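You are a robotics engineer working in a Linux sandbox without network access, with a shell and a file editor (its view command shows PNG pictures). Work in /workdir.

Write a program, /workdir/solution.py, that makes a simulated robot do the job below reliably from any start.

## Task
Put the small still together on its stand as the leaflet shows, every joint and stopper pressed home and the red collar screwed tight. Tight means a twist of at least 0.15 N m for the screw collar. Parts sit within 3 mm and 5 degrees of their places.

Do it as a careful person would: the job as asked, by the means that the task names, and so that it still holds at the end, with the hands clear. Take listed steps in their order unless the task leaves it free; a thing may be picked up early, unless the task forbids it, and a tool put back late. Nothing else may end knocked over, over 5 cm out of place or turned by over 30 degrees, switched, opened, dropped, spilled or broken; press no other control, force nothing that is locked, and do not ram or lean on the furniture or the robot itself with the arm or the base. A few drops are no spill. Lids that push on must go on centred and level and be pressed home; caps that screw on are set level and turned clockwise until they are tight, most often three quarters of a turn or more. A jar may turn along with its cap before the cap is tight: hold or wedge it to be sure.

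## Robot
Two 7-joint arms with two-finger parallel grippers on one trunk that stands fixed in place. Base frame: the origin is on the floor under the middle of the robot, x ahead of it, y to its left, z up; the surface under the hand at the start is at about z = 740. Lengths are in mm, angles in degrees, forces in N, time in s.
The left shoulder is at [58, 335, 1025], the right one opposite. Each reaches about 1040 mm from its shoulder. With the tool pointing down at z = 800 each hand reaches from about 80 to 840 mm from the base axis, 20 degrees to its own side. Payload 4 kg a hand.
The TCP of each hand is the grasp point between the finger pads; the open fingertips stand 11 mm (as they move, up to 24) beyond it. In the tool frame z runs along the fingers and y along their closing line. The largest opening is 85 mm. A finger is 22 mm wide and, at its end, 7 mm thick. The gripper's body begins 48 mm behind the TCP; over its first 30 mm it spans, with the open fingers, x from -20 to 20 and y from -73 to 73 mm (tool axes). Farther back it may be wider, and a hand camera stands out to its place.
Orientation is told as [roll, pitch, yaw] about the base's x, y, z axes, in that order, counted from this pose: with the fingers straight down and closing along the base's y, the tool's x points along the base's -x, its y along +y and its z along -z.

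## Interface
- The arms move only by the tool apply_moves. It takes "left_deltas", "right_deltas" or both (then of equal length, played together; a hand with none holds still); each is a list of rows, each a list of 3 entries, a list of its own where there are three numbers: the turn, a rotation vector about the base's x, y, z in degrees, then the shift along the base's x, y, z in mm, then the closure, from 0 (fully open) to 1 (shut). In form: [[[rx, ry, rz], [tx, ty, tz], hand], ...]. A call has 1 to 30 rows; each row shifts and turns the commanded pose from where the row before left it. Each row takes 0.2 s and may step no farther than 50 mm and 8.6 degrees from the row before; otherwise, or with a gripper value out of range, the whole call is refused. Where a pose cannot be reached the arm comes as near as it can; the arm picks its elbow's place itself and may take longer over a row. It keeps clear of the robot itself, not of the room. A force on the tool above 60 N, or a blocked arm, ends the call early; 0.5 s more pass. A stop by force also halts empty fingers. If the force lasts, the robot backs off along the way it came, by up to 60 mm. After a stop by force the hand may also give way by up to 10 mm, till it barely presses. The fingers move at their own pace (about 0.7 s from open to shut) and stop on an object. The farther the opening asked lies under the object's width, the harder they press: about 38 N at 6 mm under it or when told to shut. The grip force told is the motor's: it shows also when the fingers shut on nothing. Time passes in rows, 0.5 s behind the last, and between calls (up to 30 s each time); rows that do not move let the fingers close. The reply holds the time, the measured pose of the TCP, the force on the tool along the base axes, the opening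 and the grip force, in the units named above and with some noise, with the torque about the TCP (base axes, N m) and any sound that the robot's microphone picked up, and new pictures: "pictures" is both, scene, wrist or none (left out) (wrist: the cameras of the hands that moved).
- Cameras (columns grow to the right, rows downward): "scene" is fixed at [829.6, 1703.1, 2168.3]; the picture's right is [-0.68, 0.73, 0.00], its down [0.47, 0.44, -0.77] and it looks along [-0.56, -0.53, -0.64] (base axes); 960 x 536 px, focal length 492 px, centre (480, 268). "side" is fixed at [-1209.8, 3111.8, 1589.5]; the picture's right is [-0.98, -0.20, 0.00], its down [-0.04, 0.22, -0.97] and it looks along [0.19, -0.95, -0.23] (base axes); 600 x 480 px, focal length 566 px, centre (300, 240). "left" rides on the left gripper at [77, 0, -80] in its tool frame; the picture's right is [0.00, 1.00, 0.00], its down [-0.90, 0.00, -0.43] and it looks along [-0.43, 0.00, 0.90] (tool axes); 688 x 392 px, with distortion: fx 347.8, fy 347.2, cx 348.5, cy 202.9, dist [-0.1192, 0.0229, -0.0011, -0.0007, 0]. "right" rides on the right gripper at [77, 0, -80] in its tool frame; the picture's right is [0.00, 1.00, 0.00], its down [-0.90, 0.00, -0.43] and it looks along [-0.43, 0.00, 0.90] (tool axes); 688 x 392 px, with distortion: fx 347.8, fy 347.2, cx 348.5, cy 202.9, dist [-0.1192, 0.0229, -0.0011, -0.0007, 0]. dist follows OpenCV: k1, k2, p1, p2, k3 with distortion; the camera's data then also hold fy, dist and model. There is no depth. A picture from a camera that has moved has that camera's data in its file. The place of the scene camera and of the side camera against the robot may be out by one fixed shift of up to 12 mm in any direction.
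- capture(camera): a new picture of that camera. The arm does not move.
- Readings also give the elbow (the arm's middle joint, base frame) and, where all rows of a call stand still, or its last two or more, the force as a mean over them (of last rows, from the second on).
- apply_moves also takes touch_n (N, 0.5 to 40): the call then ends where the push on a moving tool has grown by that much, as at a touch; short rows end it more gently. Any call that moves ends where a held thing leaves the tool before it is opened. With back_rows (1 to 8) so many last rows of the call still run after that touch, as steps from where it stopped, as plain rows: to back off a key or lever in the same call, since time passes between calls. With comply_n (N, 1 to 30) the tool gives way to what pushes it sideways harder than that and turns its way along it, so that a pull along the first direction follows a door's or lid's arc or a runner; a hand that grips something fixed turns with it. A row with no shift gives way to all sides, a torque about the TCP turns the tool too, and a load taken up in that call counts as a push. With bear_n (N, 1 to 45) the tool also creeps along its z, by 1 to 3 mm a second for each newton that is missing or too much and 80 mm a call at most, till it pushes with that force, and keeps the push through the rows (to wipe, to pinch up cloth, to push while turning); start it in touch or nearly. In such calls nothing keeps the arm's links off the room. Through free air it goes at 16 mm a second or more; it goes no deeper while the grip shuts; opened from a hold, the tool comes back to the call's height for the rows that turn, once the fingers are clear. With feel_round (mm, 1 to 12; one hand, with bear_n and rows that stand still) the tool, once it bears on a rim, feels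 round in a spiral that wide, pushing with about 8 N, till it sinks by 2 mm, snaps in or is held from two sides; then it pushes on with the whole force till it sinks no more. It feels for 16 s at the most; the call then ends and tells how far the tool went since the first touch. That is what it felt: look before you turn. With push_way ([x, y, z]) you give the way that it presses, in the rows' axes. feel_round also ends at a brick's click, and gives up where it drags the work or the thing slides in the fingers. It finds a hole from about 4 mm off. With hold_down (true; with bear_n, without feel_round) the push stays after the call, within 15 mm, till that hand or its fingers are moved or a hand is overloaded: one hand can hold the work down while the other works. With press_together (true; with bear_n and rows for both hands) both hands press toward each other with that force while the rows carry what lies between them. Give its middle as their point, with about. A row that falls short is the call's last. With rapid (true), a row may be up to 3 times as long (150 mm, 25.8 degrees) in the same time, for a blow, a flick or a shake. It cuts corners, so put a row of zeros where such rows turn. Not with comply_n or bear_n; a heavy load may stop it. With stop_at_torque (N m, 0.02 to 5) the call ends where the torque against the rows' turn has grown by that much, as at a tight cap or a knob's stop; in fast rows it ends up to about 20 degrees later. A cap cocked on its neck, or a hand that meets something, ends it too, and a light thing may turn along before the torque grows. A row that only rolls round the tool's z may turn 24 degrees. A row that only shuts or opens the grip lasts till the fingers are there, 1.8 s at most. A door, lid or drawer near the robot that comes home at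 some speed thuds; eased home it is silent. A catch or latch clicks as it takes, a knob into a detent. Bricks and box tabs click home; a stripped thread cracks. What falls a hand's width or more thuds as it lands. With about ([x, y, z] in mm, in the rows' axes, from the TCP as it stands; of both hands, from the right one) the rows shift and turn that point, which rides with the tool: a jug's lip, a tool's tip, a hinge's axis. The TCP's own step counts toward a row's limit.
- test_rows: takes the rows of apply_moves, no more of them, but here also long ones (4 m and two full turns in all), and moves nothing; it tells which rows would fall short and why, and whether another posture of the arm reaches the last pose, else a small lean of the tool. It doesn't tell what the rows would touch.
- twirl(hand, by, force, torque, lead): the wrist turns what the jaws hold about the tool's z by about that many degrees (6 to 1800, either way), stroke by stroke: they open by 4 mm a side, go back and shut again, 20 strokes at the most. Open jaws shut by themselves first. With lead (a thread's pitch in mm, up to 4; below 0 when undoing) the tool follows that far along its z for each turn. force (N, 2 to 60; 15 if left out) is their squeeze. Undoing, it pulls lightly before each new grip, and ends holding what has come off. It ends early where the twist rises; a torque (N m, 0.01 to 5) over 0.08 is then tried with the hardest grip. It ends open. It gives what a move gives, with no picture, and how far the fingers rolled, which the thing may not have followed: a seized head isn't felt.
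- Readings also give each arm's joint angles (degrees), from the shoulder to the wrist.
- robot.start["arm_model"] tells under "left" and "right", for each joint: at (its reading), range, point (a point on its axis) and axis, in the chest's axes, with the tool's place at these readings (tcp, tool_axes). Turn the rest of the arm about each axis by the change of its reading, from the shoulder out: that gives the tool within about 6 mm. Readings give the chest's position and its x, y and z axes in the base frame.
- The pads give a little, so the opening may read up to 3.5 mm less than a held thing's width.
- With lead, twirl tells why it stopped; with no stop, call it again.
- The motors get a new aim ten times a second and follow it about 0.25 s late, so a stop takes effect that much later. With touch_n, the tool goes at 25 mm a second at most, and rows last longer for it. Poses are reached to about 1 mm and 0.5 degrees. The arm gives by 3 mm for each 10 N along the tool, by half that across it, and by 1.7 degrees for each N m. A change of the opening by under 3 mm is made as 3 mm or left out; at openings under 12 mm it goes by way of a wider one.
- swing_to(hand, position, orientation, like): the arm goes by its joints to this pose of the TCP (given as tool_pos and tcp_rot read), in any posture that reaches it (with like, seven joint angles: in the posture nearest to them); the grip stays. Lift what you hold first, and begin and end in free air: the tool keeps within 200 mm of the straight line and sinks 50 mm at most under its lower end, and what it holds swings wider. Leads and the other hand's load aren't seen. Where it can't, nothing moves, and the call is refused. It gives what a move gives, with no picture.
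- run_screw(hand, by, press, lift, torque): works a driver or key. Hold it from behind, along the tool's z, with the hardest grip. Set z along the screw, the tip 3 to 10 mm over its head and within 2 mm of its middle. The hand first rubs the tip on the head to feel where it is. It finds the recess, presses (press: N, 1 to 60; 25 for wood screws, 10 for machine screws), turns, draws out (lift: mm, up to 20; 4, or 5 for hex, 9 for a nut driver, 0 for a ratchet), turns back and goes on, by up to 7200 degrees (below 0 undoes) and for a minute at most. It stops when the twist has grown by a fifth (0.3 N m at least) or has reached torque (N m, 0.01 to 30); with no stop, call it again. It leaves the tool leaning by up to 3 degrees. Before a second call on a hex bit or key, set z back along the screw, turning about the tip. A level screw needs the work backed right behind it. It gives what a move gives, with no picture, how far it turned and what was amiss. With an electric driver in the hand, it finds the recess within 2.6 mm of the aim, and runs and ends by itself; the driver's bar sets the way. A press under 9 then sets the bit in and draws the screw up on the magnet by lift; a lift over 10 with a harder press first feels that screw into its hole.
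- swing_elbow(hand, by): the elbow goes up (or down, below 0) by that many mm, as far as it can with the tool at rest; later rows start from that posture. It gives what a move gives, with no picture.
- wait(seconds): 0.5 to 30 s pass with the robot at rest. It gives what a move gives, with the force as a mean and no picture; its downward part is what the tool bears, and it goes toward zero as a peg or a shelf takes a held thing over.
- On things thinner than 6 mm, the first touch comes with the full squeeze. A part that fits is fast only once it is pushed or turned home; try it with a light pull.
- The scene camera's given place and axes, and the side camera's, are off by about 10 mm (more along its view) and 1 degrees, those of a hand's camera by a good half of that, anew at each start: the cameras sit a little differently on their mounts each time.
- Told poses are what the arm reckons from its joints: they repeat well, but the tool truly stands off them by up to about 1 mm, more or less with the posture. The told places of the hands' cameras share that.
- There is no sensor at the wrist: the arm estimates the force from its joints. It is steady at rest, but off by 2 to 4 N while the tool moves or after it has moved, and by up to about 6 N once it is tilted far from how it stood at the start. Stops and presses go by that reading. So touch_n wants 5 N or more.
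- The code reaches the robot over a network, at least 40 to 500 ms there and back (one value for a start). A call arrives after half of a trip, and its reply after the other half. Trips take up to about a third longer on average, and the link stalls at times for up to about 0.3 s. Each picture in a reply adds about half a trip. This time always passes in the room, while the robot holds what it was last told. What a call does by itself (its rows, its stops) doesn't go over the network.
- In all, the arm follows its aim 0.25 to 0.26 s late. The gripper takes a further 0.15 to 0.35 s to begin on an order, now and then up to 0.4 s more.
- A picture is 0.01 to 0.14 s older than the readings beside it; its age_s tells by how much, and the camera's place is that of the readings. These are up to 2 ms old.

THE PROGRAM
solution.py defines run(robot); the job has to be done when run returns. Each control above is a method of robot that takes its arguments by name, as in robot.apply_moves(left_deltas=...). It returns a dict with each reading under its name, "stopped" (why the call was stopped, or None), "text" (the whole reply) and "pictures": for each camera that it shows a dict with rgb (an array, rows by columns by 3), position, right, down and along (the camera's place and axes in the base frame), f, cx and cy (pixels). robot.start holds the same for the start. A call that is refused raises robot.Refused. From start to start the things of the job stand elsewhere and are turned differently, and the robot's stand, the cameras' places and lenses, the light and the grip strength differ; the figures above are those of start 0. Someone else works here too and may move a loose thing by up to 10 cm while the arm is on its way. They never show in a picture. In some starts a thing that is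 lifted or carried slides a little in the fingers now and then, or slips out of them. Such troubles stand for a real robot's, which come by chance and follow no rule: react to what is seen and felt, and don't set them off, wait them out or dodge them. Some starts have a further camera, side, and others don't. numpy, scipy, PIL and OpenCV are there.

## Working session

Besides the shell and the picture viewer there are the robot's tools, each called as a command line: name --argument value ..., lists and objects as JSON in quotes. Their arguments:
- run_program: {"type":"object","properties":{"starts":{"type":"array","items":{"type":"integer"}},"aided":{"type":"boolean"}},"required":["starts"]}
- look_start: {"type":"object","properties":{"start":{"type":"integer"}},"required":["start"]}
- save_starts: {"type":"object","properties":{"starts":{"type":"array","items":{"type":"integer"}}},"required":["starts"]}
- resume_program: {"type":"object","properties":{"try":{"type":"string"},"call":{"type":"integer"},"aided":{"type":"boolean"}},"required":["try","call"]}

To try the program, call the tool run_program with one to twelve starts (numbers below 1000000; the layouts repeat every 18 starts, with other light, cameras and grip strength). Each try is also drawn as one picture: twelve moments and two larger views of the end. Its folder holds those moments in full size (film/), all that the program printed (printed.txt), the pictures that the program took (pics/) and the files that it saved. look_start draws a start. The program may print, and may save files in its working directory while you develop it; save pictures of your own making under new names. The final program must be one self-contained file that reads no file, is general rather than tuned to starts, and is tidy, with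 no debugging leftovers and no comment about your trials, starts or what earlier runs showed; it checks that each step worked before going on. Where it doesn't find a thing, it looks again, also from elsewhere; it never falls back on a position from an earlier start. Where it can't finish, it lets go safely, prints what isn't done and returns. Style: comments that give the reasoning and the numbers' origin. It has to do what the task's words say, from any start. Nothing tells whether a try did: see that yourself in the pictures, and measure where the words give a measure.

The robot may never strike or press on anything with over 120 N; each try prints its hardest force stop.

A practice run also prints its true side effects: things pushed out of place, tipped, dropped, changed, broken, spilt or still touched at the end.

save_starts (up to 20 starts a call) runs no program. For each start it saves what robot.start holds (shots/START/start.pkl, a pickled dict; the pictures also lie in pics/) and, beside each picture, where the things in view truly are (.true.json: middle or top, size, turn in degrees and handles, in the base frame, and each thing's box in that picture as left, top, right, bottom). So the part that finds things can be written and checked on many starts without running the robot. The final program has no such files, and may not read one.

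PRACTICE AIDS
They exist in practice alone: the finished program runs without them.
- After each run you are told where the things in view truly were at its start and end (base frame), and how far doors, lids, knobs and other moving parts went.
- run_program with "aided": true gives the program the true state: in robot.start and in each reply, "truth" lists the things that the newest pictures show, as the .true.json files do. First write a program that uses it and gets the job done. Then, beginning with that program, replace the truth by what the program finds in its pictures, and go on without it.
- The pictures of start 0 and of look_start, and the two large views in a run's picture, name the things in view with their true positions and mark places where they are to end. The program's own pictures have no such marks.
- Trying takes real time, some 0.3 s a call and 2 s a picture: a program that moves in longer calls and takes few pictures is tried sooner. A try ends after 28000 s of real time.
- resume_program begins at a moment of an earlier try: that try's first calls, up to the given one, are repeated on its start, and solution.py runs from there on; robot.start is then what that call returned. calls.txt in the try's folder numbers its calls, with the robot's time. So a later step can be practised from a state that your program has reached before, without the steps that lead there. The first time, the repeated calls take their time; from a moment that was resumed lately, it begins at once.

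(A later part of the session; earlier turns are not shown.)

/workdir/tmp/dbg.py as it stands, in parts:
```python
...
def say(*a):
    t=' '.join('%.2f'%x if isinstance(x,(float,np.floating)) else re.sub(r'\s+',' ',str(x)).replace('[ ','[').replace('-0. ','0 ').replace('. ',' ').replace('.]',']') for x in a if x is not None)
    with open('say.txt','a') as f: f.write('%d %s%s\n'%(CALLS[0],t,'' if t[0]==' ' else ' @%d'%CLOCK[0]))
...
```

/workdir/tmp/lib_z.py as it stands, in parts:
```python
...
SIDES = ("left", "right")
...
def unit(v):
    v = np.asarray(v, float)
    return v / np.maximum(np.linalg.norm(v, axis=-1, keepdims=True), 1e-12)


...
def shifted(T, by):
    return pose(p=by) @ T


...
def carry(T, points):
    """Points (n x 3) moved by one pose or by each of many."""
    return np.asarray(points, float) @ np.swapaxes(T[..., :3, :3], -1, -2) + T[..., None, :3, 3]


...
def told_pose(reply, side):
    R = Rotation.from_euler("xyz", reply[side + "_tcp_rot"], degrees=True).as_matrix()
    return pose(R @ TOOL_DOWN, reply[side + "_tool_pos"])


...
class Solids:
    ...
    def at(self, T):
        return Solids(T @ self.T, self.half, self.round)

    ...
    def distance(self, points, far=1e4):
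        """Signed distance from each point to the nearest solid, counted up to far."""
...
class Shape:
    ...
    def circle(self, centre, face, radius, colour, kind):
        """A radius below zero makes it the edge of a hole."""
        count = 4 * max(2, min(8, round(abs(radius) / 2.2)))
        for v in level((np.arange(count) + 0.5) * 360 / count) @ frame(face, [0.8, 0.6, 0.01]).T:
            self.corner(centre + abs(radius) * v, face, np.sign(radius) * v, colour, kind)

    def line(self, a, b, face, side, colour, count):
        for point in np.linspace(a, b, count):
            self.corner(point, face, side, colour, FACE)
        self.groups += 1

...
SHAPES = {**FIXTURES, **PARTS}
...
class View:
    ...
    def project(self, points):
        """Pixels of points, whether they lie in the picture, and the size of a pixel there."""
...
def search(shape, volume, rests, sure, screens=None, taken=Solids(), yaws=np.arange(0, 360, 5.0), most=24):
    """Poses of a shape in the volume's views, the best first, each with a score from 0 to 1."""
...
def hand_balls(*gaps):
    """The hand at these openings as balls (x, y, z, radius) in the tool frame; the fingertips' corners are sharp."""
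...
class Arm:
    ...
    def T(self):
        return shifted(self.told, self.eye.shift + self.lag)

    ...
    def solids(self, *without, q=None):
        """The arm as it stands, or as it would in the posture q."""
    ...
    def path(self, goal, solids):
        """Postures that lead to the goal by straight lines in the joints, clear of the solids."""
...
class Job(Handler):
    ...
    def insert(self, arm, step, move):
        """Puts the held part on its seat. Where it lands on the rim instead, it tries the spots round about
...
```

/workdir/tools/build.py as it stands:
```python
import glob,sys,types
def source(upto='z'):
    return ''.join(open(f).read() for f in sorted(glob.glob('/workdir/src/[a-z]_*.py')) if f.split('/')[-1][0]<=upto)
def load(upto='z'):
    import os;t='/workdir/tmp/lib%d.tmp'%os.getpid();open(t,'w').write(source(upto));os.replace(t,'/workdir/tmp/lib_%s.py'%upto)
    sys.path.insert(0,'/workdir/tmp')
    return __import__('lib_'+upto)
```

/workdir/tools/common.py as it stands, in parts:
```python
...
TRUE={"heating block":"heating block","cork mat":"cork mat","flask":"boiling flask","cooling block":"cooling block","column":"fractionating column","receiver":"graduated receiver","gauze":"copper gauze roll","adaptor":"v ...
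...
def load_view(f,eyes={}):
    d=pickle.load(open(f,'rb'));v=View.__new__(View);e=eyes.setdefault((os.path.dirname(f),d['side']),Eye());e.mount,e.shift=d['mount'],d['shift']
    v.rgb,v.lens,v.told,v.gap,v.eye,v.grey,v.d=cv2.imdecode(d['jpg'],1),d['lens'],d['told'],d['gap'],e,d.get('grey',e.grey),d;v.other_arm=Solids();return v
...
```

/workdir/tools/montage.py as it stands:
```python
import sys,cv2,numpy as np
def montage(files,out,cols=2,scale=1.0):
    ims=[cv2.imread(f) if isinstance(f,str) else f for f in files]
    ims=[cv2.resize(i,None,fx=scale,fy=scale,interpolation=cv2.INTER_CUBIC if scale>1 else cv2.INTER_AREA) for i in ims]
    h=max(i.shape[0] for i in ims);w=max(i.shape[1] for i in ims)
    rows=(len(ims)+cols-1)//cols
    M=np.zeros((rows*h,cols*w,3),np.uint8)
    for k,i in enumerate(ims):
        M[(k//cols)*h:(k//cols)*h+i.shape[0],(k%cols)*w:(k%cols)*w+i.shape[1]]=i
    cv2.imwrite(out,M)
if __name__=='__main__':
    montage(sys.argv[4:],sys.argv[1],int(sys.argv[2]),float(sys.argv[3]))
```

```bash
cd /workdir && cat tools/common.py tools/show.py; cat > tmp/t11.py <<'E'
import sys;sys.path.insert(0,'/workdir/tools')
from common import *
best=[]
for f in sorted(glob.glob('runs/017_start6[0125]/v*.pkl')):
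    d=pickle.load(open(f,'rb'))
    o=d['arms'][int(d['side']=='left')];T=o[0]
    C=shifted(d['told'],d['shift'])@d['mount']
    p=carry(T,[(-30,0,-100)])[0];q=(p-C[:3,3])@C[:3,:3]
    if q[2]>50 and abs(q[0]/q[2])<0.75 and abs(q[1]/q[2])<0.42:
        best.append((abs(unit(p-C[:3,3])@T[:3,1])-q[2]/1500,f,q[2]))
best.sort(reverse=True);print(best[:12])
E
timeout 250 python tmp/t11.py
```

```text
import os
os.environ['OPENBLAS_NUM_THREADS']='1';os.environ['OMP_NUM_THREADS']='1'
import sys,pickle,glob,time
sys.path.insert(0,'/workdir/tools')
import build
globals().update({k:v for k,v in vars(build.load(os.environ.get('UPTO','z'))).items() if not k.startswith('__')})
from montage import montage
np.set_printoptions(precision=2,suppress=True,linewidth=190)
LOGS={int(f.split('start')[1].split('/')[0]):f for f in glob.glob('/workdir/runs/00[56]*/log.pkl')}
def overlay(view,items,scale=2,reach=2,box=None,gain=1.0):
    im=np.clip(cv2.resize(view.rgb[...,::-1],None,fx=scale,fy=scale,interpolation=cv2.INTER_CUBIC)*gain,0,255).astype(np.uint8)
    for shape,T in items:
        e=find_edges(shape,T[None],view,reach)
        uv=view.project(e.points[0])[0];a=e.agreement(1.5)[0]
        for p,s,w in zip(uv,e.shows[0],a):
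            if s: cv2.circle(im,tuple(np.round(((p+0.5)*scale-0.5)*16).astype(int)),16,(0,255,0) if w>0.5 else (0,0,255),-1,cv2.LINE_AA,4)
    if box is not None:
        c,half,size=box;uv,_,px=view.project(np.array(c,float));h=half/px*scale;uv=(uv+0.5)*scale-0.5;s=size/(2*h)
        im=cv2.warpAffine(im,np.array([[s,0,size/2-s*uv[0]],[0,s,size/2-s*uv[1]]]),(size,size),flags=cv2.INTER_LINEAR)
    return im
def bench(c=(570,0)): return Solids.box((c[0]-320,c[1]-603,700),(c[0]+440,c[1]+600,738))
TRUE={"heating block":"heating block","cork mat":"cork mat","flask":"boiling flask","cooling block":"cooling block","column":"fractionating column","receiver":"graduated receiver","gauze":"copper gauze roll","adaptor":"vent adaptor","sleeve":"lagging sleeve","condenser":"coil condenser","drying tube":"drying tube","bridge":"still bridge","plug":"vent plug","bush":"sealing bush","stopper":"joint stopper","collar":"screw collar","thermometer":"stem thermometer"}
def truth_of(s):
    import json
    T={}
    for f in glob.glob(f'/workdir/shots/{s}/pics/*.true.json'):
        for t in json.load(open(f))['things']: T[t['name']]=t
    if s in LOGS: T.update(pickle.load(open(LOGS[s],'rb'))[1])
    return T
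def load_run(s):
    log,TR=pickle.load(open(LOGS[s],'rb'));eyes={k:Eye() for k in SIDES};E,P=pickle.load(open('/workdir/tmp/fix.pkl','rb'))[s]
    for k,(m,sh) in zip(SIDES,E): eyes[k].mount,eyes[k].shift=m,sh+[0,0,0.7]
    V=[View(e['pic'],eyes[e['side']],e['gap']) for e in log]
    for v,e in zip(V,log): v.tag=e['tag']
    return V,truth_of(s)
def load_view(f,eyes={}):
    d=pickle.load(open(f,'rb'));v=View.__new__(View);e=eyes.setdefault((os.path.dirname(f),d['side']),Eye());e.mount,e.shift=d['mount'],d['shift']
    v.rgb,v.lens,v.told,v.gap,v.eye,v.grey,v.d=cv2.imdecode(d['jpg'],1),d['lens'],d['told'],d['gap'],e,d.get('grey',e.grey),d;v.other_arm=Solids();return v
def views_of(run,*calls):
    run=glob.glob('/workdir/runs/'+run+'*')[0] if not os.path.isdir('/workdir/runs/'+run) else '/workdir/runs/'+run
    fs=sorted(glob.glob(run+'/v*.pkl'));num=np.array([int(f[-8:-4]) for f in fs])
    out=[]
    for c in calls:
        c,n=c if isinstance(c,tuple) else (c,1)
        out+=[load_view(f) for f in np.array(fs)[num<=c][-n:]]
    return out
def load_survey(run):
    "calibrated survey views of a run, the places found, and the truth"
    places,E,TR=pickle.load(open('/workdir/tmp/b_%s.pkl'%run,'rb'))
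    V=[load_view(f,{}) for f in sorted(glob.glob('/workdir/runs/'+run+'/v*.pkl'))[8:8+len(E)]];eyes={k:Eye() for k in SIDES}
    for v,(m,s,g) in zip(V,E): v.eye=eyes[v.d['side']];v.eye.mount,v.eye.shift,v.eye.grey,v.grey=m,s,g,g
    b=Bench.__new__(Bench);b.places=dict(places);b.fitted=[];b.weak=[];b.inspect=lambda n:b.weak.append(n)
    return b,V,TR
SURVEYS=sorted(f[15:-4] for f in glob.glob('/workdir/tmp/b_0*.pkl'))
"show.py run call[:n] ... [-o] : pictures taken last before these calls; -o overlays what was believed"
import sys;sys.path.insert(0,'/workdir/tools')
from common import *
a=[x for x in sys.argv[2:] if x[0]!='-'];V=views_of(sys.argv[1],*[tuple(map(int,x.split(':'))) if ':' in x else int(x) for x in a]);ims=[]
for v in V:
    it=[(PARTS[n],T) for n,T in v.d['places'].items() if n in PARTS]+[(PARTS[h],T@g) for T,q,gap,h,g in v.d['arms'] if h]
    ims.append(overlay(v,it if '-o' in sys.argv else [],1))
montage(ims,'/workdir/tmp/m.png',min(3,len(ims)) if len(ims)!=4 else 2)
[(np.float64(0.8828155359164537), 'runs/017_start62/v0748.pkl', np.float64(149.07434320985075)), (np.float64(0.8574223432690115), 'runs/017_start61/v1006.pkl', np.float64(151.45612161829814)), (np.float64(0.8570664572621928), 'runs/017_start61/v1021.pkl', np.float64(151.46892865087642)), (np.float64(0.8285109612089552), 'runs/017_start65/v0684.pkl', np.float64(193.1106573164617)), (np.float64(0.7775224831542993), 'runs/017_start61/v0284.pkl', np.float64(192.4688862460387)), (np.float64(0.7769389350790217), 'runs/017_start65/v0293.pkl', np.float64(192.85747659296183)), (np.float64(0.7753694010407337), 'runs/017_start62/v0326.pkl', np.float64(192.53097151313378)), (np.float64(0.7678009120568233), 'runs/017_start65/v0590.pkl', np.float64(172.9608748800551)), (np.float64(0.7327352740937514), 'runs/017_start62/v0851.pkl',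 np.float64(179.12396237953826)), (np.float64(0.6895033584006379), 'runs/017_start65/v0252.pkl', np.float64(188.03115694493033)), (np.float64(0.6615693048469122), 'runs/017_start61/v0590.pkl', np.float64(190.7522815258929)), (np.float64(0.6591264546278507), 'runs/017_start65/v0217.pkl', np.float64(198.1020368066335))]
```

```bash
cd /workdir && cat > tmp/t12.py <<'E'
import sys;sys.path.insert(0,'/workdir/tools')
from common import *
ims=[]
for f in sys.argv[1:]:
    v=load_view('runs/'+f+'.pkl');o=v.d['arms'][int(v.d['side']=='left')];T=o[0]
    im=cv2.resize(v.rgb[...,::-1],None,fx=1.4,fy=1.4).copy()
    B=hand_balls(o[2]);B=B[B[:,3]>10]
    uv,ins,px=v.project(carry(T,B[:,:3]))
    for p,r,s in zip(uv,B[:,3],px): cv2.circle(im,tuple((p*1.4).astype(int)),int(r/s*1.4),(0,255,0),1)
    uv,ins,px=v.project(carry(T,[(-50,0,-83)]));cv2.circle(im,tuple((uv[0]*1.4).astype(int)),3,(0,0,255),-1)
    ims.append(im)
montage(ims,'/workdir/tmp/m.png',2)
E
timeout 100 python tmp/t12.py 017_start62/v0748 017_start61/v1006 017_start65/v0684 017_start61/v0284
```

```text
(no output)
```

View /workdir/tmp/m.png

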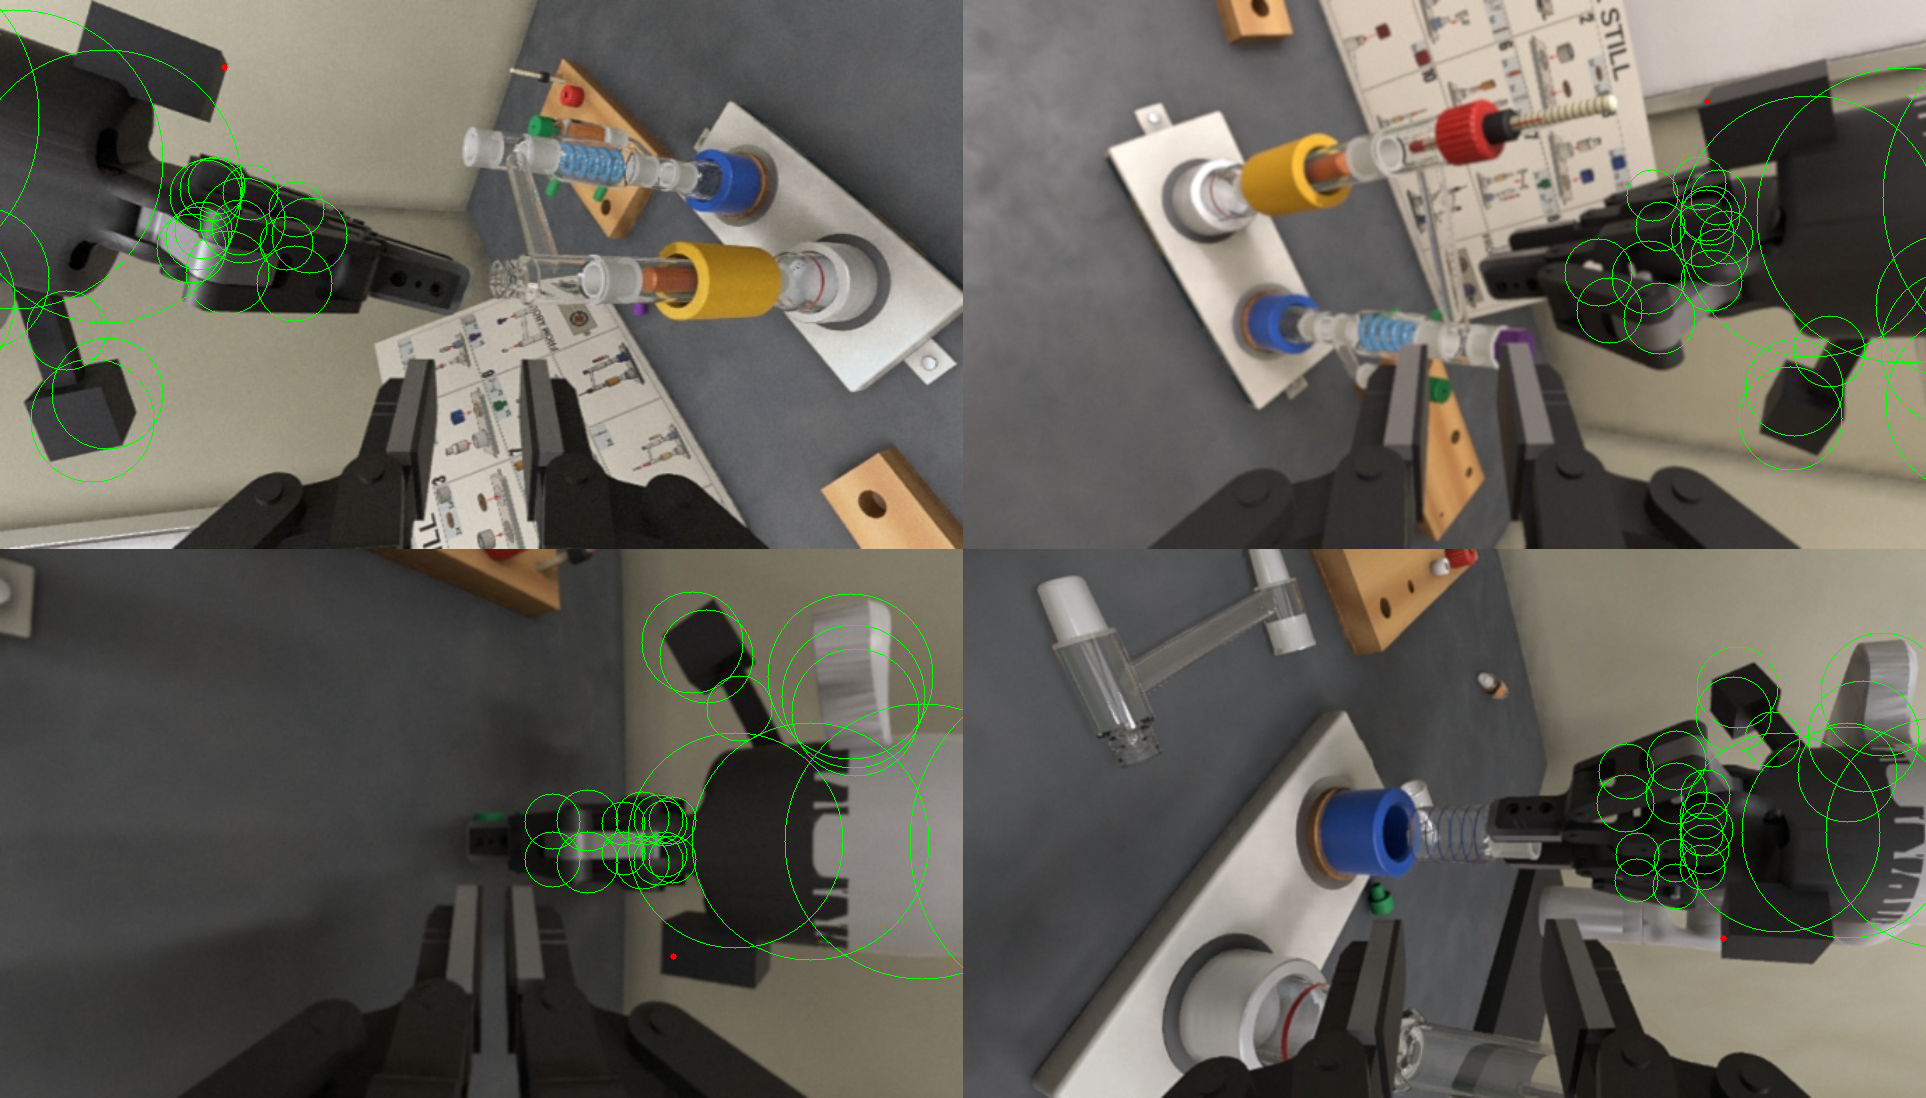

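```bash
cd /workdir && cat > tmp/t12.py <<'E'
import sys;sys.path.insert(0,'/workdir/tools')
from common import *
ims=[]
lo,hi=np.array(eval(sys.argv[1])),np.array(eval(sys.argv[2]))
for f in sys.argv[3:]:
    v=load_view('runs/'+f+'.pkl');o=v.d['arms'][int(v.d['side']=='left')];T=o[0]
    S=3
    im=np.clip(cv2.resize(v.rgb[...,::-1],None,fx=S,fy=S,interpolation=cv2.INTER_CUBIC)*1.7,0,255).astype(np.uint8)
    C=np.array(list(itertools.product(*zip(lo,hi))))
    uv=(v.project(carry(T,C))[0]+0.5)*S
    for i in range(8):
        for b in (1,2,4):
            if not i&b: cv2.line(im,tuple(uv[i].astype(int)),tuple(uv[i|b].astype(int)),(0,255,0),1)
    c=uv.mean(0);M=np.array([[1,0,300-c[0]],[0,1,300-c[1]]]);ims.append(cv2.warpAffine(im,M,(600,600)))
montage(ims,'/workdir/tmp/m.png',3)
E
cat > tmp/t11.py <<'E'
import sys;sys.path.insert(0,'/workdir/tools')
from common import *
best=[]
for f in sorted(glob.glob('runs/017_start6[01235]/v*.pkl')):
    d=pickle.load(open(f,'rb'))
    o=d['arms'][int(d['side']=='left')];T=o[0]
    C=shifted(d['told'],d['shift'])@d['mount']
    p=carry(T,[(-45,0,-100)])[0];q=(p-C[:3,3])@C[:3,:3]
    if q[2]>50 and abs(q[0]/q[2])<0.8 and abs(q[1]/q[2])<0.42:
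        best.append((unit(p-C[:3,3])@T[:3,0]-q[2]/1500,f[5:-4],round(q[2])))
best.sort(reverse=True);print(best[:8])
E
timeout 250 python tmp/t11.py
```

```text
[(np.float64(0.906800143219472), '017_start65/v0967', 139), (np.float64(0.866375798523825), '017_start61/v0198', 152), (np.float64(0.8621680853481807), '017_start60/v0180', 152), (np.float64(0.8446652006226595), '017_start65/v0680', 156), (np.float64(0.8383905170002114), '017_start63/v0259', 141), (np.float64(0.7690764626517953), '017_start65/v0619', 187), (np.float64(0.7465501040739295), '017_start62/v0874', 105), (np.float64(0.7241383399843695), '017_start60/v0598', 139)]
```

```bash
cd /workdir && timeout 100 python tmp/t12.py "(-54,-22,-120)" "(-32,22,-82)" 017_start62/v0748 017_start61/v1006 017_start65/v0684 017_start61/v0284 017_start65/v0967 017_start61/v0198 017_start60/v0180 017_start65/v0680 017_start63/v0259
```

```text
(no output)
```

View /workdir/tmp/m.png

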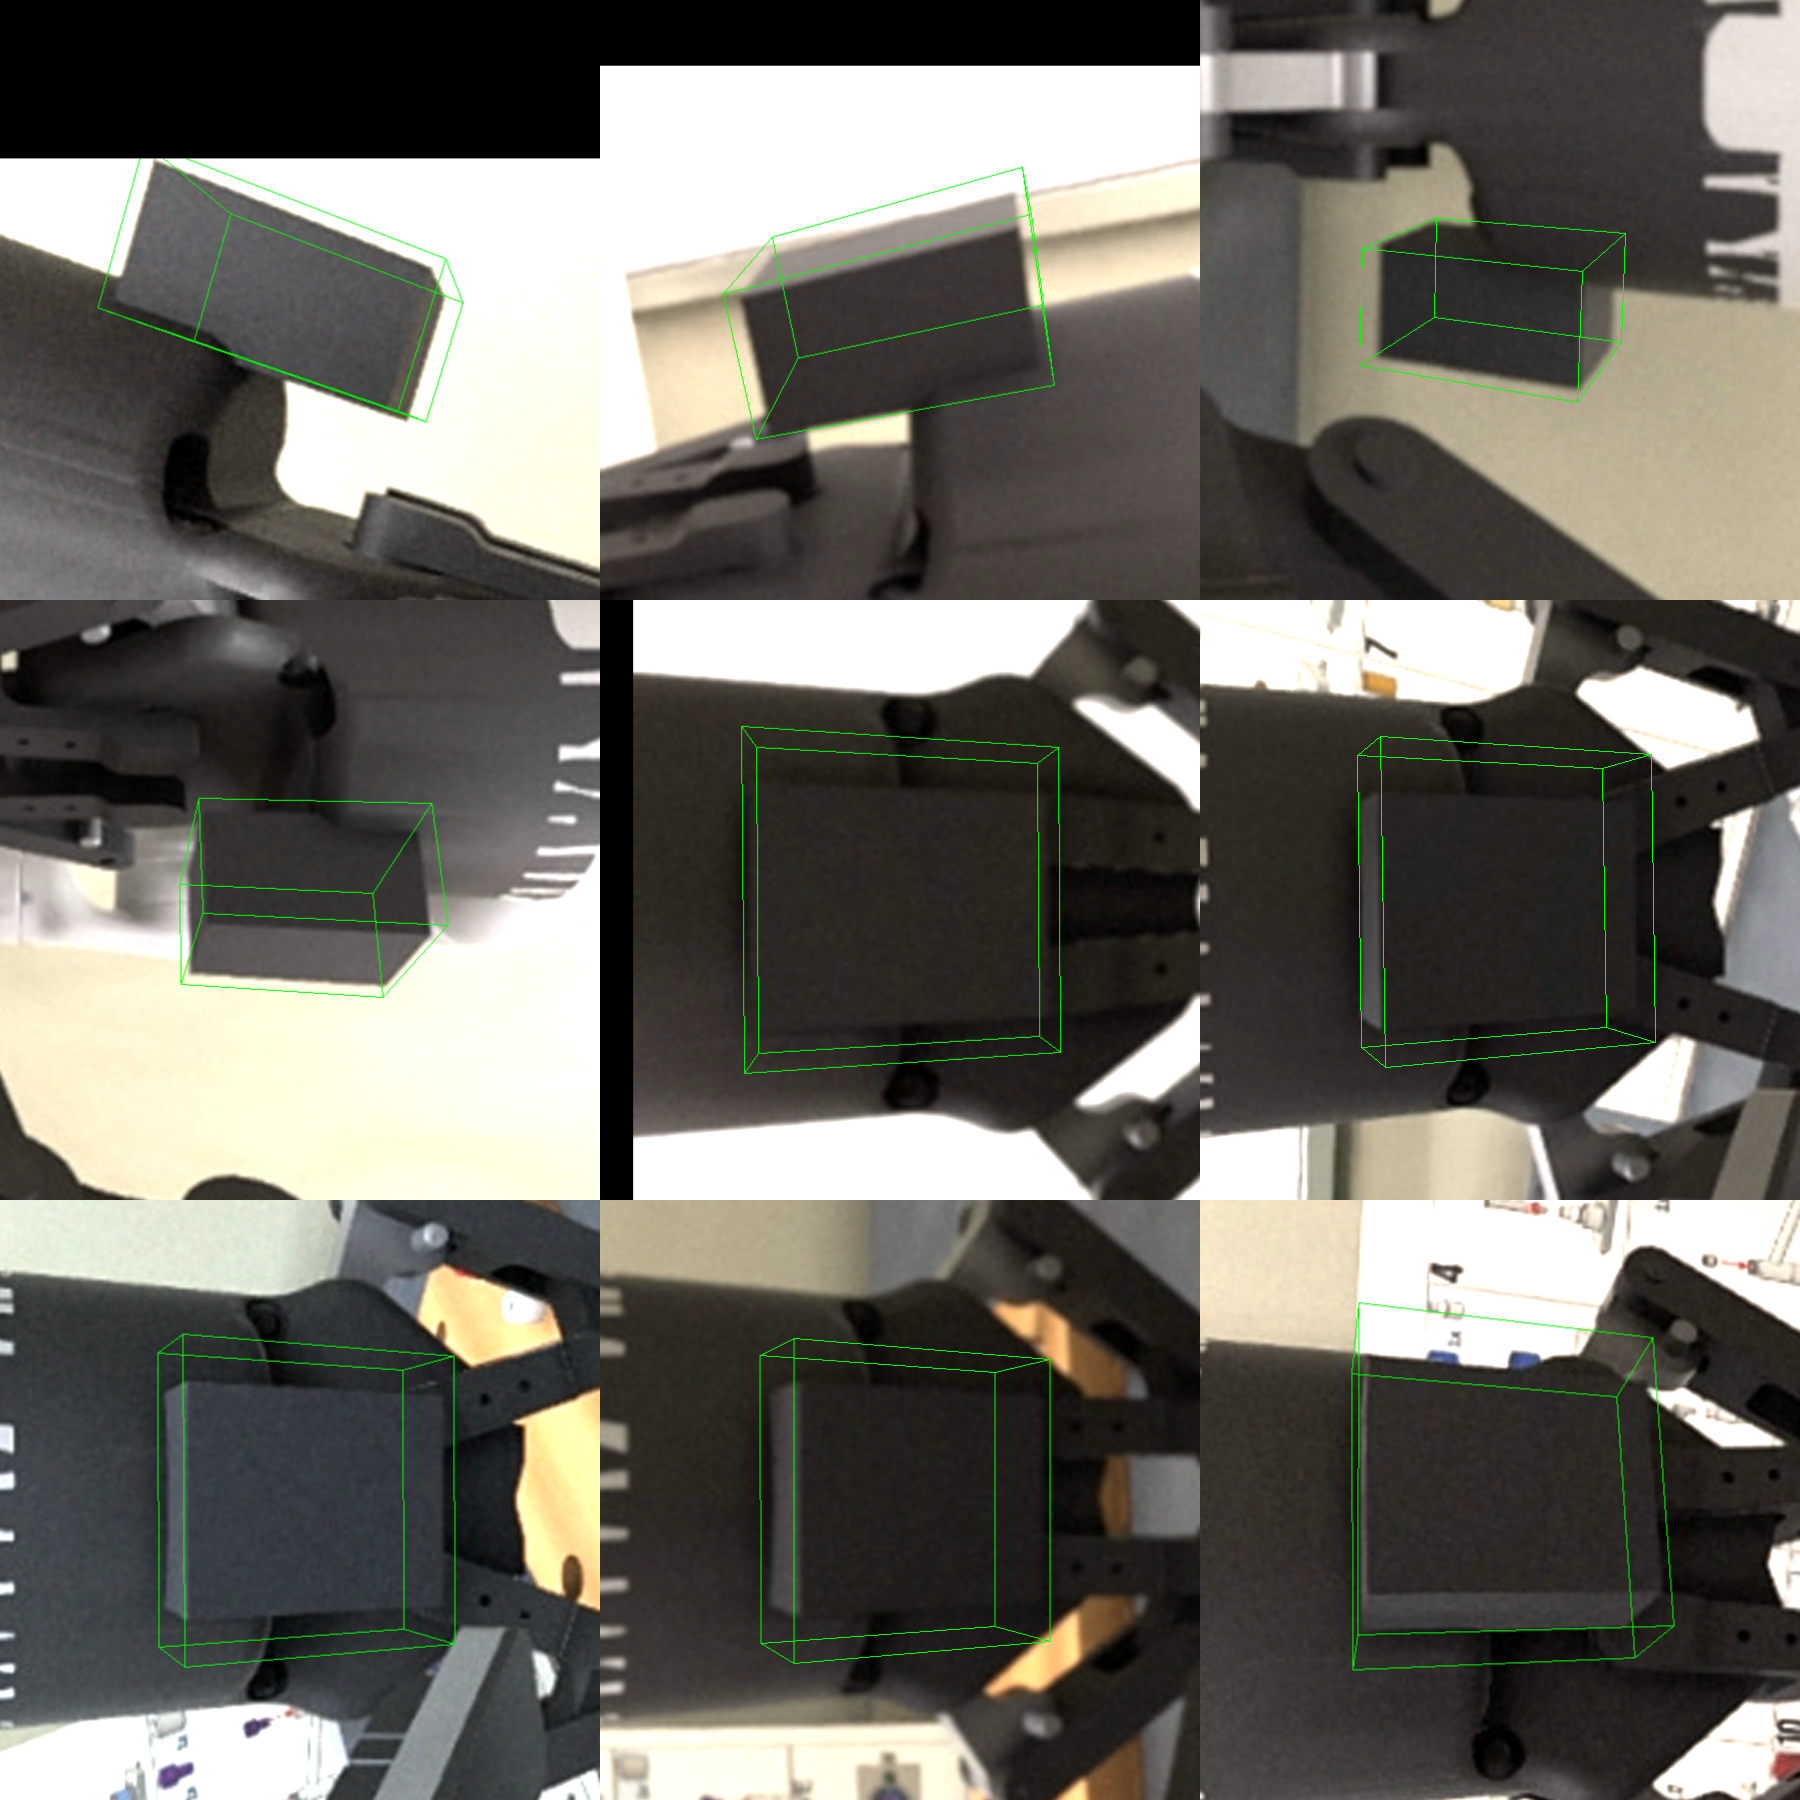

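```bash
cd /workdir && cat > tmp/t13.py <<'E'
import sys;sys.path.insert(0,'/workdir/tools')
from common import *
import re,ast
B=np.array([(x,y,z,0.5) for x in (-52,-42,-32) for y in (-15.5,-8,0,8,15.5) for z in (-83.5,-101,-119)])
for run in sorted(glob.glob('runs/01[67]_start*')):
    fs=sorted(glob.glob(run+'/v*.pkl'));num=np.array([int(f[-8:-4]) for f in fs]);cache={}
    hits=[]
    for blk in re.split(r'^#',open(run+'/text.txt').read(),flags=re.M)[1:]:
        n=int(blk.split()[0])
        if 'left_tool_pos' not in blk or n<num[21]: continue
        k=np.searchsorted(num,n,'right')-1
        if k not in cache: d=pickle.load(open(fs[k],'rb'));cache={k:d}
        d=cache[k]
        if 'stand' not in d['places']: continue
        for s in SIDES:
            r={s+key:ast.literal_eval(re.search(s+key+r': (.*)',blk)[1]) for key in ('_tool_pos','_tcp_rot')}
            T=told_pose(r,s)
            if T[2,3]>1120: continue
            P=carry(T,B[:,:3])
            for name,Tn in d['places'].items():
                if np.linalg.norm(Tn[:3,3]-T[:3,3])>300: continue
                dist=SHAPES[name].solids.at(Tn).distance(P,20).min()
                if dist<3: hits.append((n,s,name,round(dist,1),d['fitted'][-1:]))
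            if P[:,2].min()<743: hits.append((n,s,'table',round(P[:,2].min()-740,1)))
    print(run[5:],len(hits),hits[:1],hits[-1:] , min(hits,key=lambda h:h[3]) if hits else '',flush=True)
E
timeout 550 python tmp/t13.py; cat tmp/t6.py
```

```text
016_start37 0 [] [] 
016_start38 0 [] [] 
016_start39 0 [] [] 
016_start40 0 [] [] 
016_start41 0 [] [] 
016_start43 0 [] [] 
016_start45 0 [] [] 
016_start46 0 [] [] 
016_start50 0 [] [] 
016_start51 0 [] [] 
016_start52 0 [] [] 
016_start53 0 [] [] 
017_start54 0 [] [] 
017_start55 0 [] [] 
017_start56 0 [] [] 
017_start57 3 [(559, 'left', 'long rack', np.float64(1.5), ['drying tube'])] [(562, 'left', 'long rack', np.float64(0.7), ['drying tube'])] (561, 'left', 'long rack', np.float64(0.6), ['drying tube'])
017_start58 0 [] [] 
017_start60 22 [(950, 'left', 'thermometer', np.float64(1.5), ['thermometer'])] [(1029, 'left', 'thermometer', np.float64(1.4), ['thermometer'])] (953, 'left', 'thermometer', np.float64(1.3), ['thermometer'])
017_start61 0 [] [] 
017_start62 0 [] [] 
017_start63 0 [] [] 
017_start65 0 [] [] 
017_start69 0 [] [] 
017_start70 0 [] [] 
import sys;sys.path.insert(0,'/workdir/tools')
from common import *
run,a,b=sys.argv[1],int(sys.argv[2]),int(sys.argv[3]);names=sys.argv[4:]
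for f in sorted(glob.glob(f'runs/{run}/v*.pkl')):
    c=int(f[-8:-4])
    if a<=c<=b:
        d=pickle.load(open(f,'rb'));print(c,d['side'],'; '.join('%s %s t%s'%(n,d['truth'][TRUE[n]]['centre'],d['truth'][TRUE[n]].get('tilt')) for n in names if TRUE[n] in d['truth']))
```

```bash
cd /workdir && grep -n -E "^[0-9]+ plug" -A22 runs/017_start54/say.txt | cut -c1-200; grep -n -E "^[0-9]+ plug" -A22 runs/017_start69/say.txt | cut -c1-200
```

```text
150:629 plug right True 5.81 [545.4 -92 930 ] 75.00 tilts 0.00 90.00 @1378
151-636  seen 0.71 [[-1 -0.7 -0.3]] err[-0.8 0.3 -0.6] t90
152-638  seen 0.71 [[0.2 -0.2 -0.5]] err[-0.6 0.1 -0.8] t90
153-640  grip 16.00 17.60 [-0.8 0.8 -0.3]
154-653  mouth 0.50 [-0.2 0.3 0.2]
155-653  held 0.42 [-0.1 0 0 -0.2 -1.1 1.3] 0.55 [-8.4 2 0 -0.6 -2.2 1.9]
156-653  -> 0.70 err[-0.9 1.7 2.3] t0
157-660  low 8.83 [-2.6 -4 2.4]
158-665  low 9.73 [-3.5 -3.9 2.8]
159-670  low 9.73 [-3.4 -4.1 2.1]
160-675  low 9.13 [-4.5 -4.6 1.7]
161-680  low 8.83 [-3.4 -4 1.4]
162-689  mouth 0.51 [0.6 -0.5 0.3]
163-689  held 0.49 [0 0 0 0.1 0.1 -0.5] 0.50 [3.8 -0.7 0 0.4 0.4 -0.6]
164-689  -> 0.67 err[-0.5 1.6 2.3] t8
165-695  low 8.70 [-4.3 -2.5 1.2]
166-700  low 10.10 [-3.7 -2.8 2.9]
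167-705  low 8.70 [-2.9 -3.1 2.4]
168-710  low 8.90 [-3.5 -3 1.7]
169-715  low 8.20 [-4.1 -3.9 2.6]
170-719  note heard: snap
171-721  press -0.4:6 -1.3:11 -2.5:14 -6.4:12 -5.5:5 -5.3:2 [-3.9 -3.5]
172-723 bush right True 4.45 [545.4 73 1034.5] 45.00 tilts 15.00 15.00 @1540
153:656 plug right True 7.08 [595.7 -142 930 ] 60.00 tilts 15.00 105.00 @1227
154-660  seen 0.68 [[-1 0.2 -0.2]] err[-0.2 0.8 -0.5] t90
155-662  seen 0.72 [[0 0 -0.5]] err[-0.2 0.8 -0.8] t90
156-664  grip 16.50 17.60 [0.1 0.5 -3.2]
157-667  refused swing_to it found no way there; nothing moved
158-682  mouth 0.50 [-0.8 -4.1 0.1]
159-682  held 0.55 [0.1 -0.1 0 -0.4 -0.7 -0.4] 0.59 [4.1 -2.4 0 0.2 0.1 -0.3]
160-682  -> 0.61 err[0.8 0.9 -0.1] t4
161-689  low 5.10 [4 -1.7 -4.1]
162-693  note heard: snap
163-695  press -0.3:0 -1.0:4 -2.2:8 -5.8:6 -5.0:-0 -3.7:-6 [4.4 -2.8]
164-697 bush right True 4.18 [595.7 23 1034.5] 45.00 tilts 15.00 15.00 @1298
165-703  seen 0.71 [[-0.4 0 -0.1]] err[0.1 1.7 -0.1] t0
166-705  seen 0.68 [[-0.1 0.1 -0.3]] err[0 1.8 -0.3] t0
167-707  grip 10.90 12.60 [-0.6 -1.1 -1.6]
168-722  mouth 0.58 [0 -2 0.1]
169-722  held 0.38 [0 0 0 0.6 0.2 0.9] 0.48 [-10.7 3.1 -0.1 -0.2 -1.5 0.9]
170-722  -> 0.46 err[0.7 1.2 0.2] t1
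171-729  low 1.11 [1.5 -1.8 3.3]
172-732  after 0.74 [0 -1.5 -0.3] 0.39 err[-0.2 1.5 -0.8] t1
173-744  after 0.61 [0.3 -1.8 -0.3] 0.93 err[0.1 1.2 -0.8] t1 0.58 7.37 err[0.1 1.3 -0.2] t1
174-744  over right 3.82 16.00 2.58
175-749  low -1.68 [0.5 -2 1.7]
```

```bash
cd /workdir && cat > tmp/t14.py <<'E'
import sys;sys.path.insert(0,'/workdir/tools')
from common import *
for run in sorted(glob.glob('runs/01[567]_start*')):
    fs=sorted(glob.glob(run+'/v*.pkl'));d=pickle.load(open(fs[-1],'rb'))
    if 'plug' not in d['fitted']: continue
    p=d['places']['stand'][:3,3];st=np.array([round((p[0]-545)/50)*50+545,round((p[1]-12)/50)*50+12,0])
    print(run[5:],'; '.join('%s %d,%d,%d t%s'%(n[:4],*(np.array(d['truth'][TRUE[n]]['centre'])-st-(0,y,0)),d['truth'][TRUE[n]].get('tilt')) for n,y in (('adaptor',-82),('drying tube',-105),('plug',-105),('gauze',60),('sleeve',60),('bush',60),('thermometer',60),('cork mat',-60))),d['truth'][TRUE['adaptor']].get('turn'), d['truth'][TRUE['adaptor']].keys() if run[-2:]=='70' else '')
print(d['truth'][TRUE['adaptor']])
E
timeout 300 python tmp/t14.py
```

```text
015_start31 adap 2,0,861 t1; dryi 3,-1,907 t1; plug 3,-2,943 t0; gauz 0,-1,910 t0; slee 0,-2,897 t0; bush 59,-171,747 t90; ther 80,-455,796 t0; cork 0,1,766 t0 None 
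016_start37 adap 1,0,861 t1; dryi 2,-1,907 t1; plug 2,-2,943 t1; gauz 0,-2,910 t1; slee 1,-2,897 t1; bush 0,-3,1041 t1; ther 0,-3,1055 t1; cork 0,0,766 t0 None 
016_start38 adap -2,0,861 t1; dryi -4,-1,907 t1; plug -4,-1,944 t4; gauz 1,-2,910 t0; slee 2,-1,897 t0; bush 0,-2,1041 t0; ther 0,-1,1055 t0; cork 0,1,766 t0 None 
016_start40 adap 2,1,861 t1; dryi 3,0,907 t1; plug 3,-1,943 t1; gauz 1,-2,910 t0; slee 1,-2,897 t0; bush 1,-2,1041 t0; ther 1,-2,1055 t0; cork 0,0,766 t0 None 
016_start41 adap 1,0,861 t1; dryi 3,-1,907 t1; plug 3,-2,943 t0; gauz 0,-2,910 t1; slee 0,-2,897 t1; bush 1,-2,1041 t1; ther 1,-2,1055 t1; cork 0,1,766 t0 None 
016_start43 adap 2,0,861 t1; dryi 3,-1,907 t1; plug 3,-2,943 t1; gauz 2,-2,910 t1; slee 1,-2,897 t1; bush 1,-3,1041 t1; ther 0,-3,1057 t1; cork 0,0,766 t0 None 
016_start46 adap 0,0,861 t1; dryi 0,-1,907 t1; plug 0,-1,943 t1; gauz 1,-2,910 t0; slee 0,-2,897 t0; bush 0,-2,1041 t0; ther 1,-2,1055 t0; cork 0,0,766 t0 None 
016_start51 adap 0,0,861 t1; dryi 0,-1,907 t1; plug 0,-1,943 t1; gauz 0,-1,910 t1; slee 0,-2,897 t1; bush 0,-3,1041 t1; ther 0,-3,1055 t1; cork 0,0,766 t0 None 
016_start52 adap 0,0,861 t1; dryi 1,-1,907 t1; plug 1,-2,943 t1; gauz -1,-3,910 t1; slee 0,-3,897 t1; bush 1,-3,1044 t65; ther -136,-432,771 t89; cork 0,0,766 t0 None 
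016_start53 adap 1,0,861 t0; dryi 2,-1,907 t0; plug 2,-1,943 t0; gauz 1,-3,910 t0; slee 1,-2,897 t0; bush 0,-3,1041 t0; ther 1,-3,1055 t0; cork 0,1,766 t0 None 
017_start54 adap 1,0,861 t1; dryi 2,-1,907 t1; plug 2,-2,943 t3; gauz 0,1,910 t1; slee 1,-2,897 t1; bush 0,-2,1041 t1; ther 0,-2,1055 t1; cork 0,0,766 t0 None 
017_start55 adap 110,-25,767 t95; dryi 133,-46,753 t95; plug 162,-67,750 t94; gauz 178,-100,800 t71; slee 166,-96,795 t71; bush 176,-188,746 t90; ther 31,-449,796 t0; cork 0,0,766 t0 None 
017_start57 adap 0,0,861 t1; dryi 0,-2,907 t1; plug 0,-2,943 t1; gauz 0,-2,910 t1; slee 0,-2,897 t1; bush 92,-349,772 t90; ther 98,-448,796 t0; cork 0,0,766 t0 None 
017_start58 adap 0,0,861 t1; dryi 0,-1,907 t1; plug 0,-1,943 t0; gauz -1,0,910 t1; slee 1,-2,897 t1; bush 0,-2,1041 t0; ther 0,-2,1055 t1; cork 0,0,766 t0 None 
017_start60 adap 1,0,861 t1; dryi 1,-1,907 t1; plug 1,-2,943 t1; gauz 0,-3,910 t0; slee 1,-3,897 t1; bush 0,-3,1041 t0; ther 0,-2,1055 t0; cork 0,0,766 t0 None 
017_start61 adap 0,0,861 t1; dryi 0,-1,907 t1; plug 0,-1,943 t1; gauz 0,0,910 t1; slee 1,-1,897 t1; bush 1,-2,1041 t1; ther 0,-2,1055 t1; cork 0,1,766 t0 None 
017_start62 adap 1,0,861 t1; dryi 1,-1,907 t1; plug 1,-1,943 t0; gauz 0,-1,910 t1; slee 1,-1,897 t1; bush 1,-3,1041 t1; ther 2,-2,1055 t1; cork 0,0,766 t0 None 
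017_start63 adap 0,1,861 t1; dryi -1,0,907 t1; plug -1,-1,943 t0; gauz 1,0,910 t0; slee 1,-1,897 t0; bush 0,-3,1041 t1; ther 0,-1,1055 t0; cork 0,0,766 t0 None 
017_start65 adap 1,0,861 t0; dryi 1,-1,907 t0; plug 1,-1,943 t0; gauz 0,0,910 t0; slee 0,0,897 t0; bush 1,-2,1041 t0; ther 0,-1,1055 t0; cork 0,0,766 t0 None 
017_start69 adap 2,0,861 t0; dryi 3,-1,907 t0; plug 3,-2,943 t2; gauz 2,0,910 t0; slee 2,0,897 t0; bush 1,-3,1041 t1; ther 0,-1,1055 t1; cork 0,0,766 t0 None 
{'name': 'vent adaptor', 'centre': [532.0, -283.0, 751.0], 'size': [67.0, 24.0, 61.0], 'yaw': 127.0, 'tilt': 90, 'foot_top_z': [737.0, 765.0]}
```

```bash
cd /workdir && cat > tmp/t15.py <<'E'
import glob,re,collections,numpy as np
rows=collections.defaultdict(list)
for run in sorted(glob.glob('runs/01[5-9]_start*')+glob.glob('runs/02*_start*')):
    L=open(run+'/say.txt').read().split('\n');name=None;first=False
    for i,l in enumerate(L):
        m=re.match(r'\d+ ([a-z ]+) (left|right) (True|False)',l)
        if m: name=m[1] if m[3]=='True' else None;first=True
        if re.match(r'\d+ aside',l): name=None
        m=re.match(r'\d+  held (\S+) \[(.*?)\] (\S+) \[(.*?)\]',l)
        if m and name and first:
            first=False
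            s0,s1=float(m[1]),float(m[3]);t0,t1=(np.array(m[k].split(),float) for k in (2,4))
            e=re.search(r'-> (\S+) err\[(.*?)\] t(\d+)',L[i+1])
            if not e: continue
            used=s1>s0+0.06 and (s1>0.45 or s0<0.25)
            rows[name].append((run[5:].replace('_start','/'),int(e[3]),used,np.hypot(*t1[:2]),s0,s1,float(e[1]),np.array(e[2].split(),float)))
for name,R in rows.items():
    E=np.array([r[7] for r in R])
    print(name,len(R),'rms',np.sqrt((E**2).mean(0)).round(1),' | '.join('%s true %d %s %.0f (%.2f %.2f)'%(r[0],r[1],'USED' if r[2] else 'no',r[3],r[4],r[5]) for r in R if r[1]>=3 or r[2] and r[3]>=3))
E
timeout 100 python tmp/t15.py
```

```text
heating block 37 rms [1.1 1.6 4.1] 016/50 true 0 USED 4 (0.17 0.38) | 017/56 true 0 USED 18 (0.01 0.25)
cork mat 34 rms [1.  0.9 1.1] 
flask 29 rms [45.6 42.4 22.3] 015/20 true 0 USED 4 (0.34 0.51)
cooling block 23 rms [0.6 0.8 0.8] 
column 23 rms [0.7 0.9 0.7] 017/58 true 3 no 0 (0.36 0.38)
receiver 22 rms [0.8 0.7 0.6] 
gauze 22 rms [0.7 0.5 1.3] 016/37 true 3 USED 4 (0.41 0.61)
adaptor 22 rms [0.5 0.8 1.6] 017/58 true 14 USED 11 (0.15 0.38)
sleeve 22 rms [0.9 1.1 1.3] 
condenser 22 rms [0.8 0.7 0.5] 
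drying tube 21 rms [0.6 0.7 1.1] 
bridge 21 rms [0.7 0.7 1.1] 015/31 true 4 no 1 (0.28 0.30) | 016/38 true 3 no 2 (0.41 0.40) | 016/40 true 4 no 2 (0.36 0.39) | 016/43 true 4 USED 6 (0.39 0.48) | 016/52 true 4 no 3 (0.28 0.33) | 016/53 true 6 USED 6 (0.33 0.49) | 017/54 true 3 no 1 (0.42 0.42) | 017/58 true 4 no 3 (0.33 0.42)
plug 23 rms [0.7 0.9 1.1] 016/37 true 3 no 3 (0.57 0.60) | 016/45 true 16 USED 16 (0.21 0.39) | 017/54 true 0 USED 9 (0.42 0.55) | 017/69 true 4 no 5 (0.55 0.59)
bush 18 rms [0.7 1.5 1.1] 016/37 true 7 no 12 (0.33 0.43) | 016/43 true 4 no 11 (0.28 0.43) | 016/52 true 3 no 11 (0.39 0.44) | 017/54 true 3 no 5 (0.31 0.45) | 017/58 true 3 no 4 (0.32 0.34) | 017/61 true 3 no 2 (0.36 0.35) | 017/63 true 2 USED 9 (0.43 0.52) | 017/69 true 1 USED 11 (0.38 0.48)
stopper 17 rms [ 48.  100.7 126. ] 016/37 true 3 no 3 (0.42 0.45) | 016/40 true 72 no 2 (0.45 0.50) | 016/46 true 72 no 1 (0.54 0.56) | 016/53 true 3 no 3 (0.40 0.43) | 017/60 true 72 no 1 (0.28 0.36) | 017/65 true 4 USED 4 (0.21 0.30)
collar 17 rms [0.8 0.7 0.7] 016/38 true 0 USED 3 (0.62 0.68)
thermometer 21 rms [ 0.5  0.9 10.4] 016/38 true 0 USED 8 (0.33 0.60)
```

```bash
cd /workdir && cat > tmp/t16.py <<'E'
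import sys;sys.path.insert(0,'/workdir/tools')
from common import *
for run in sorted(glob.glob('runs/%s_start*'%(sys.argv[1] if sys.argv[1:] else '01[67]'))):
    D=[pickle.load(open(f,'rb')) for f in sorted(glob.glob(run+'/v*.pkl'))[100:]]
    if not D or 'plug' not in D[-1]['fitted']: continue
    p=D[-1]['places']['stand'][:3,3];st=np.array([round((p[0]-545)/50)*50+545,round((p[1]-12)/50)*50+12,0]);out=[]
    for upto in ('condenser','drying tube','bridge','plug','bush','stopper','collar','thermometer'):
        dd=[x for x in D if x['fitted'][-1:]==[upto]]
        if dd:
            T=dd[-1]['truth'];out.append('%s %d/%d'%(upto[:4],T[TRUE['adaptor']]['yaw']+90,T[TRUE['drying tube']]['centre'][0]-st[0] if upto!='condenser' else 0))
    print(run[5:],'  '.join(out),flush=True)
E
timeout 400 python tmp/t16.py; grep -h "tower" runs/017_start69/say.txt runs/016_start38/say.txt  runs/016_start43/say.txt
```

```text
016_start37 cond -1/0  dryi 0/0  brid 0/0  plug 2/2  bush 2/2  stop 1/2  coll 2/2  ther 2/2
016_start38 dryi 3/2  brid -4/-3  plug -6/-5  bush -6/-5  stop -6/-4  coll -6/-4  ther -6/-4
016_start40 dryi -1/0  brid -1/-1  plug 3/2  bush 3/2  stop 3/3  coll 3/3  ther 3/3
016_start41 dryi 0/-1  brid 0/-1  plug 3/3  bush 3/3  stop 3/3  coll 3/3  ther 3/3
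016_start43 cond -1/0  dryi 1/0  brid 2/2  plug 3/3  bush 3/3  stop 3/3  coll 3/3  ther 3/3
016_start46 brid 0/0  plug -1/0  bush -1/0  stop 0/0  coll 0/0  ther 0/0
016_start51 dryi 1/2  brid 1/1  plug 0/-1  bush 0/0  stop 0/0  coll 0/0  ther 0/0
016_start52 dryi 1/2  brid 1/0  plug 0/0  bush 0/0  stop 1/1  coll 1/1
016_start53 dryi 0/-1  brid 0/0  plug 2/2  bush 2/2  stop 2/2  coll 2/2  ther 2/2
017_start54 cond 0/0  dryi 1/0  brid 1/1  plug 2/2  bush 2/2  stop 2/2  coll 2/2  ther 2/2
017_start55 cond 0/0  dryi -2/-1  brid -2/-2  plug -39/133
017_start57 dryi 1/1  brid 1/1  plug 0/0
017_start58 cond -2/0  dryi 1/2  brid 1/1  plug -1/-1  bush -1/-1  stop -1/0  coll 0/0  ther 0/0
017_start60 dryi 0/1  brid 0/0  plug 1/1  bush 1/1  stop 1/1  coll 1/1  ther 1/1
017_start61 dryi 0/0  brid 0/0  plug 0/0  bush 0/0  stop 0/0  coll 1/1  ther 1/0
017_start62 cond -1/0  dryi 1/2  brid 0/0  plug 1/1  bush 1/1  stop 1/1  coll 1/1  ther 1/1
017_start63 brid -1/-1  plug -1/-1  bush -1/-1  stop -1/-1  coll 0/0  ther 0/-1
017_start65 cond 0/0  dryi 2/2  brid 2/2  plug 1/1  bush 1/1  stop 1/1  coll 1/1  ther 1/1
017_start69 dryi 2/1  brid 2/2  plug 3/3  bush 3/3  stop 3/3  coll 3/3  ther 3/3
405  tower 0.57 -166.24 0.05 err[0 1 0.2] t0
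427  tower 0.53 -89.70 0.13 err[-0.2 0.7 -0.3] t0
549  tower 0.46 -89.55 5.47 err[-0.7 1 -1.4] t5
610  tower 0.49 -85.94 5.18 err[2.6 1.7 -1.7] t5
435  tower 0.44 165.38 1.07 err[-1.5 -1.1 3.8] t1
458  tower 0.42 -89.41 2.71 err[-0.2 -1.2 2.8] t1
612  tower 0.42 -87.50 3.32 err[0.1 -0.5 -1.5] t5
689  tower 0.41 -87.01 3.57 err[0.8 0.8 -2.6] t5
389  tower 0.53 -179.92 1.07 err[1 -1.1 0.5] t0
414  tower 0.58 -92.62 1.40 err[0.5 -0.5 1.4] t0
432  tower 0.57 -86.95 1.46 err[1.7 -0.7 1.7] t0
449  tower 0.58 -92.43 1.52 err[-0.1 -0.1 1.6] t0
625  tower 0.50 -89.73 1.35 err[1.5 0.3 -1.9] t3
679  tower 0.52 -88.47 1.29 err[3.3 -1 -1 ] t3
```

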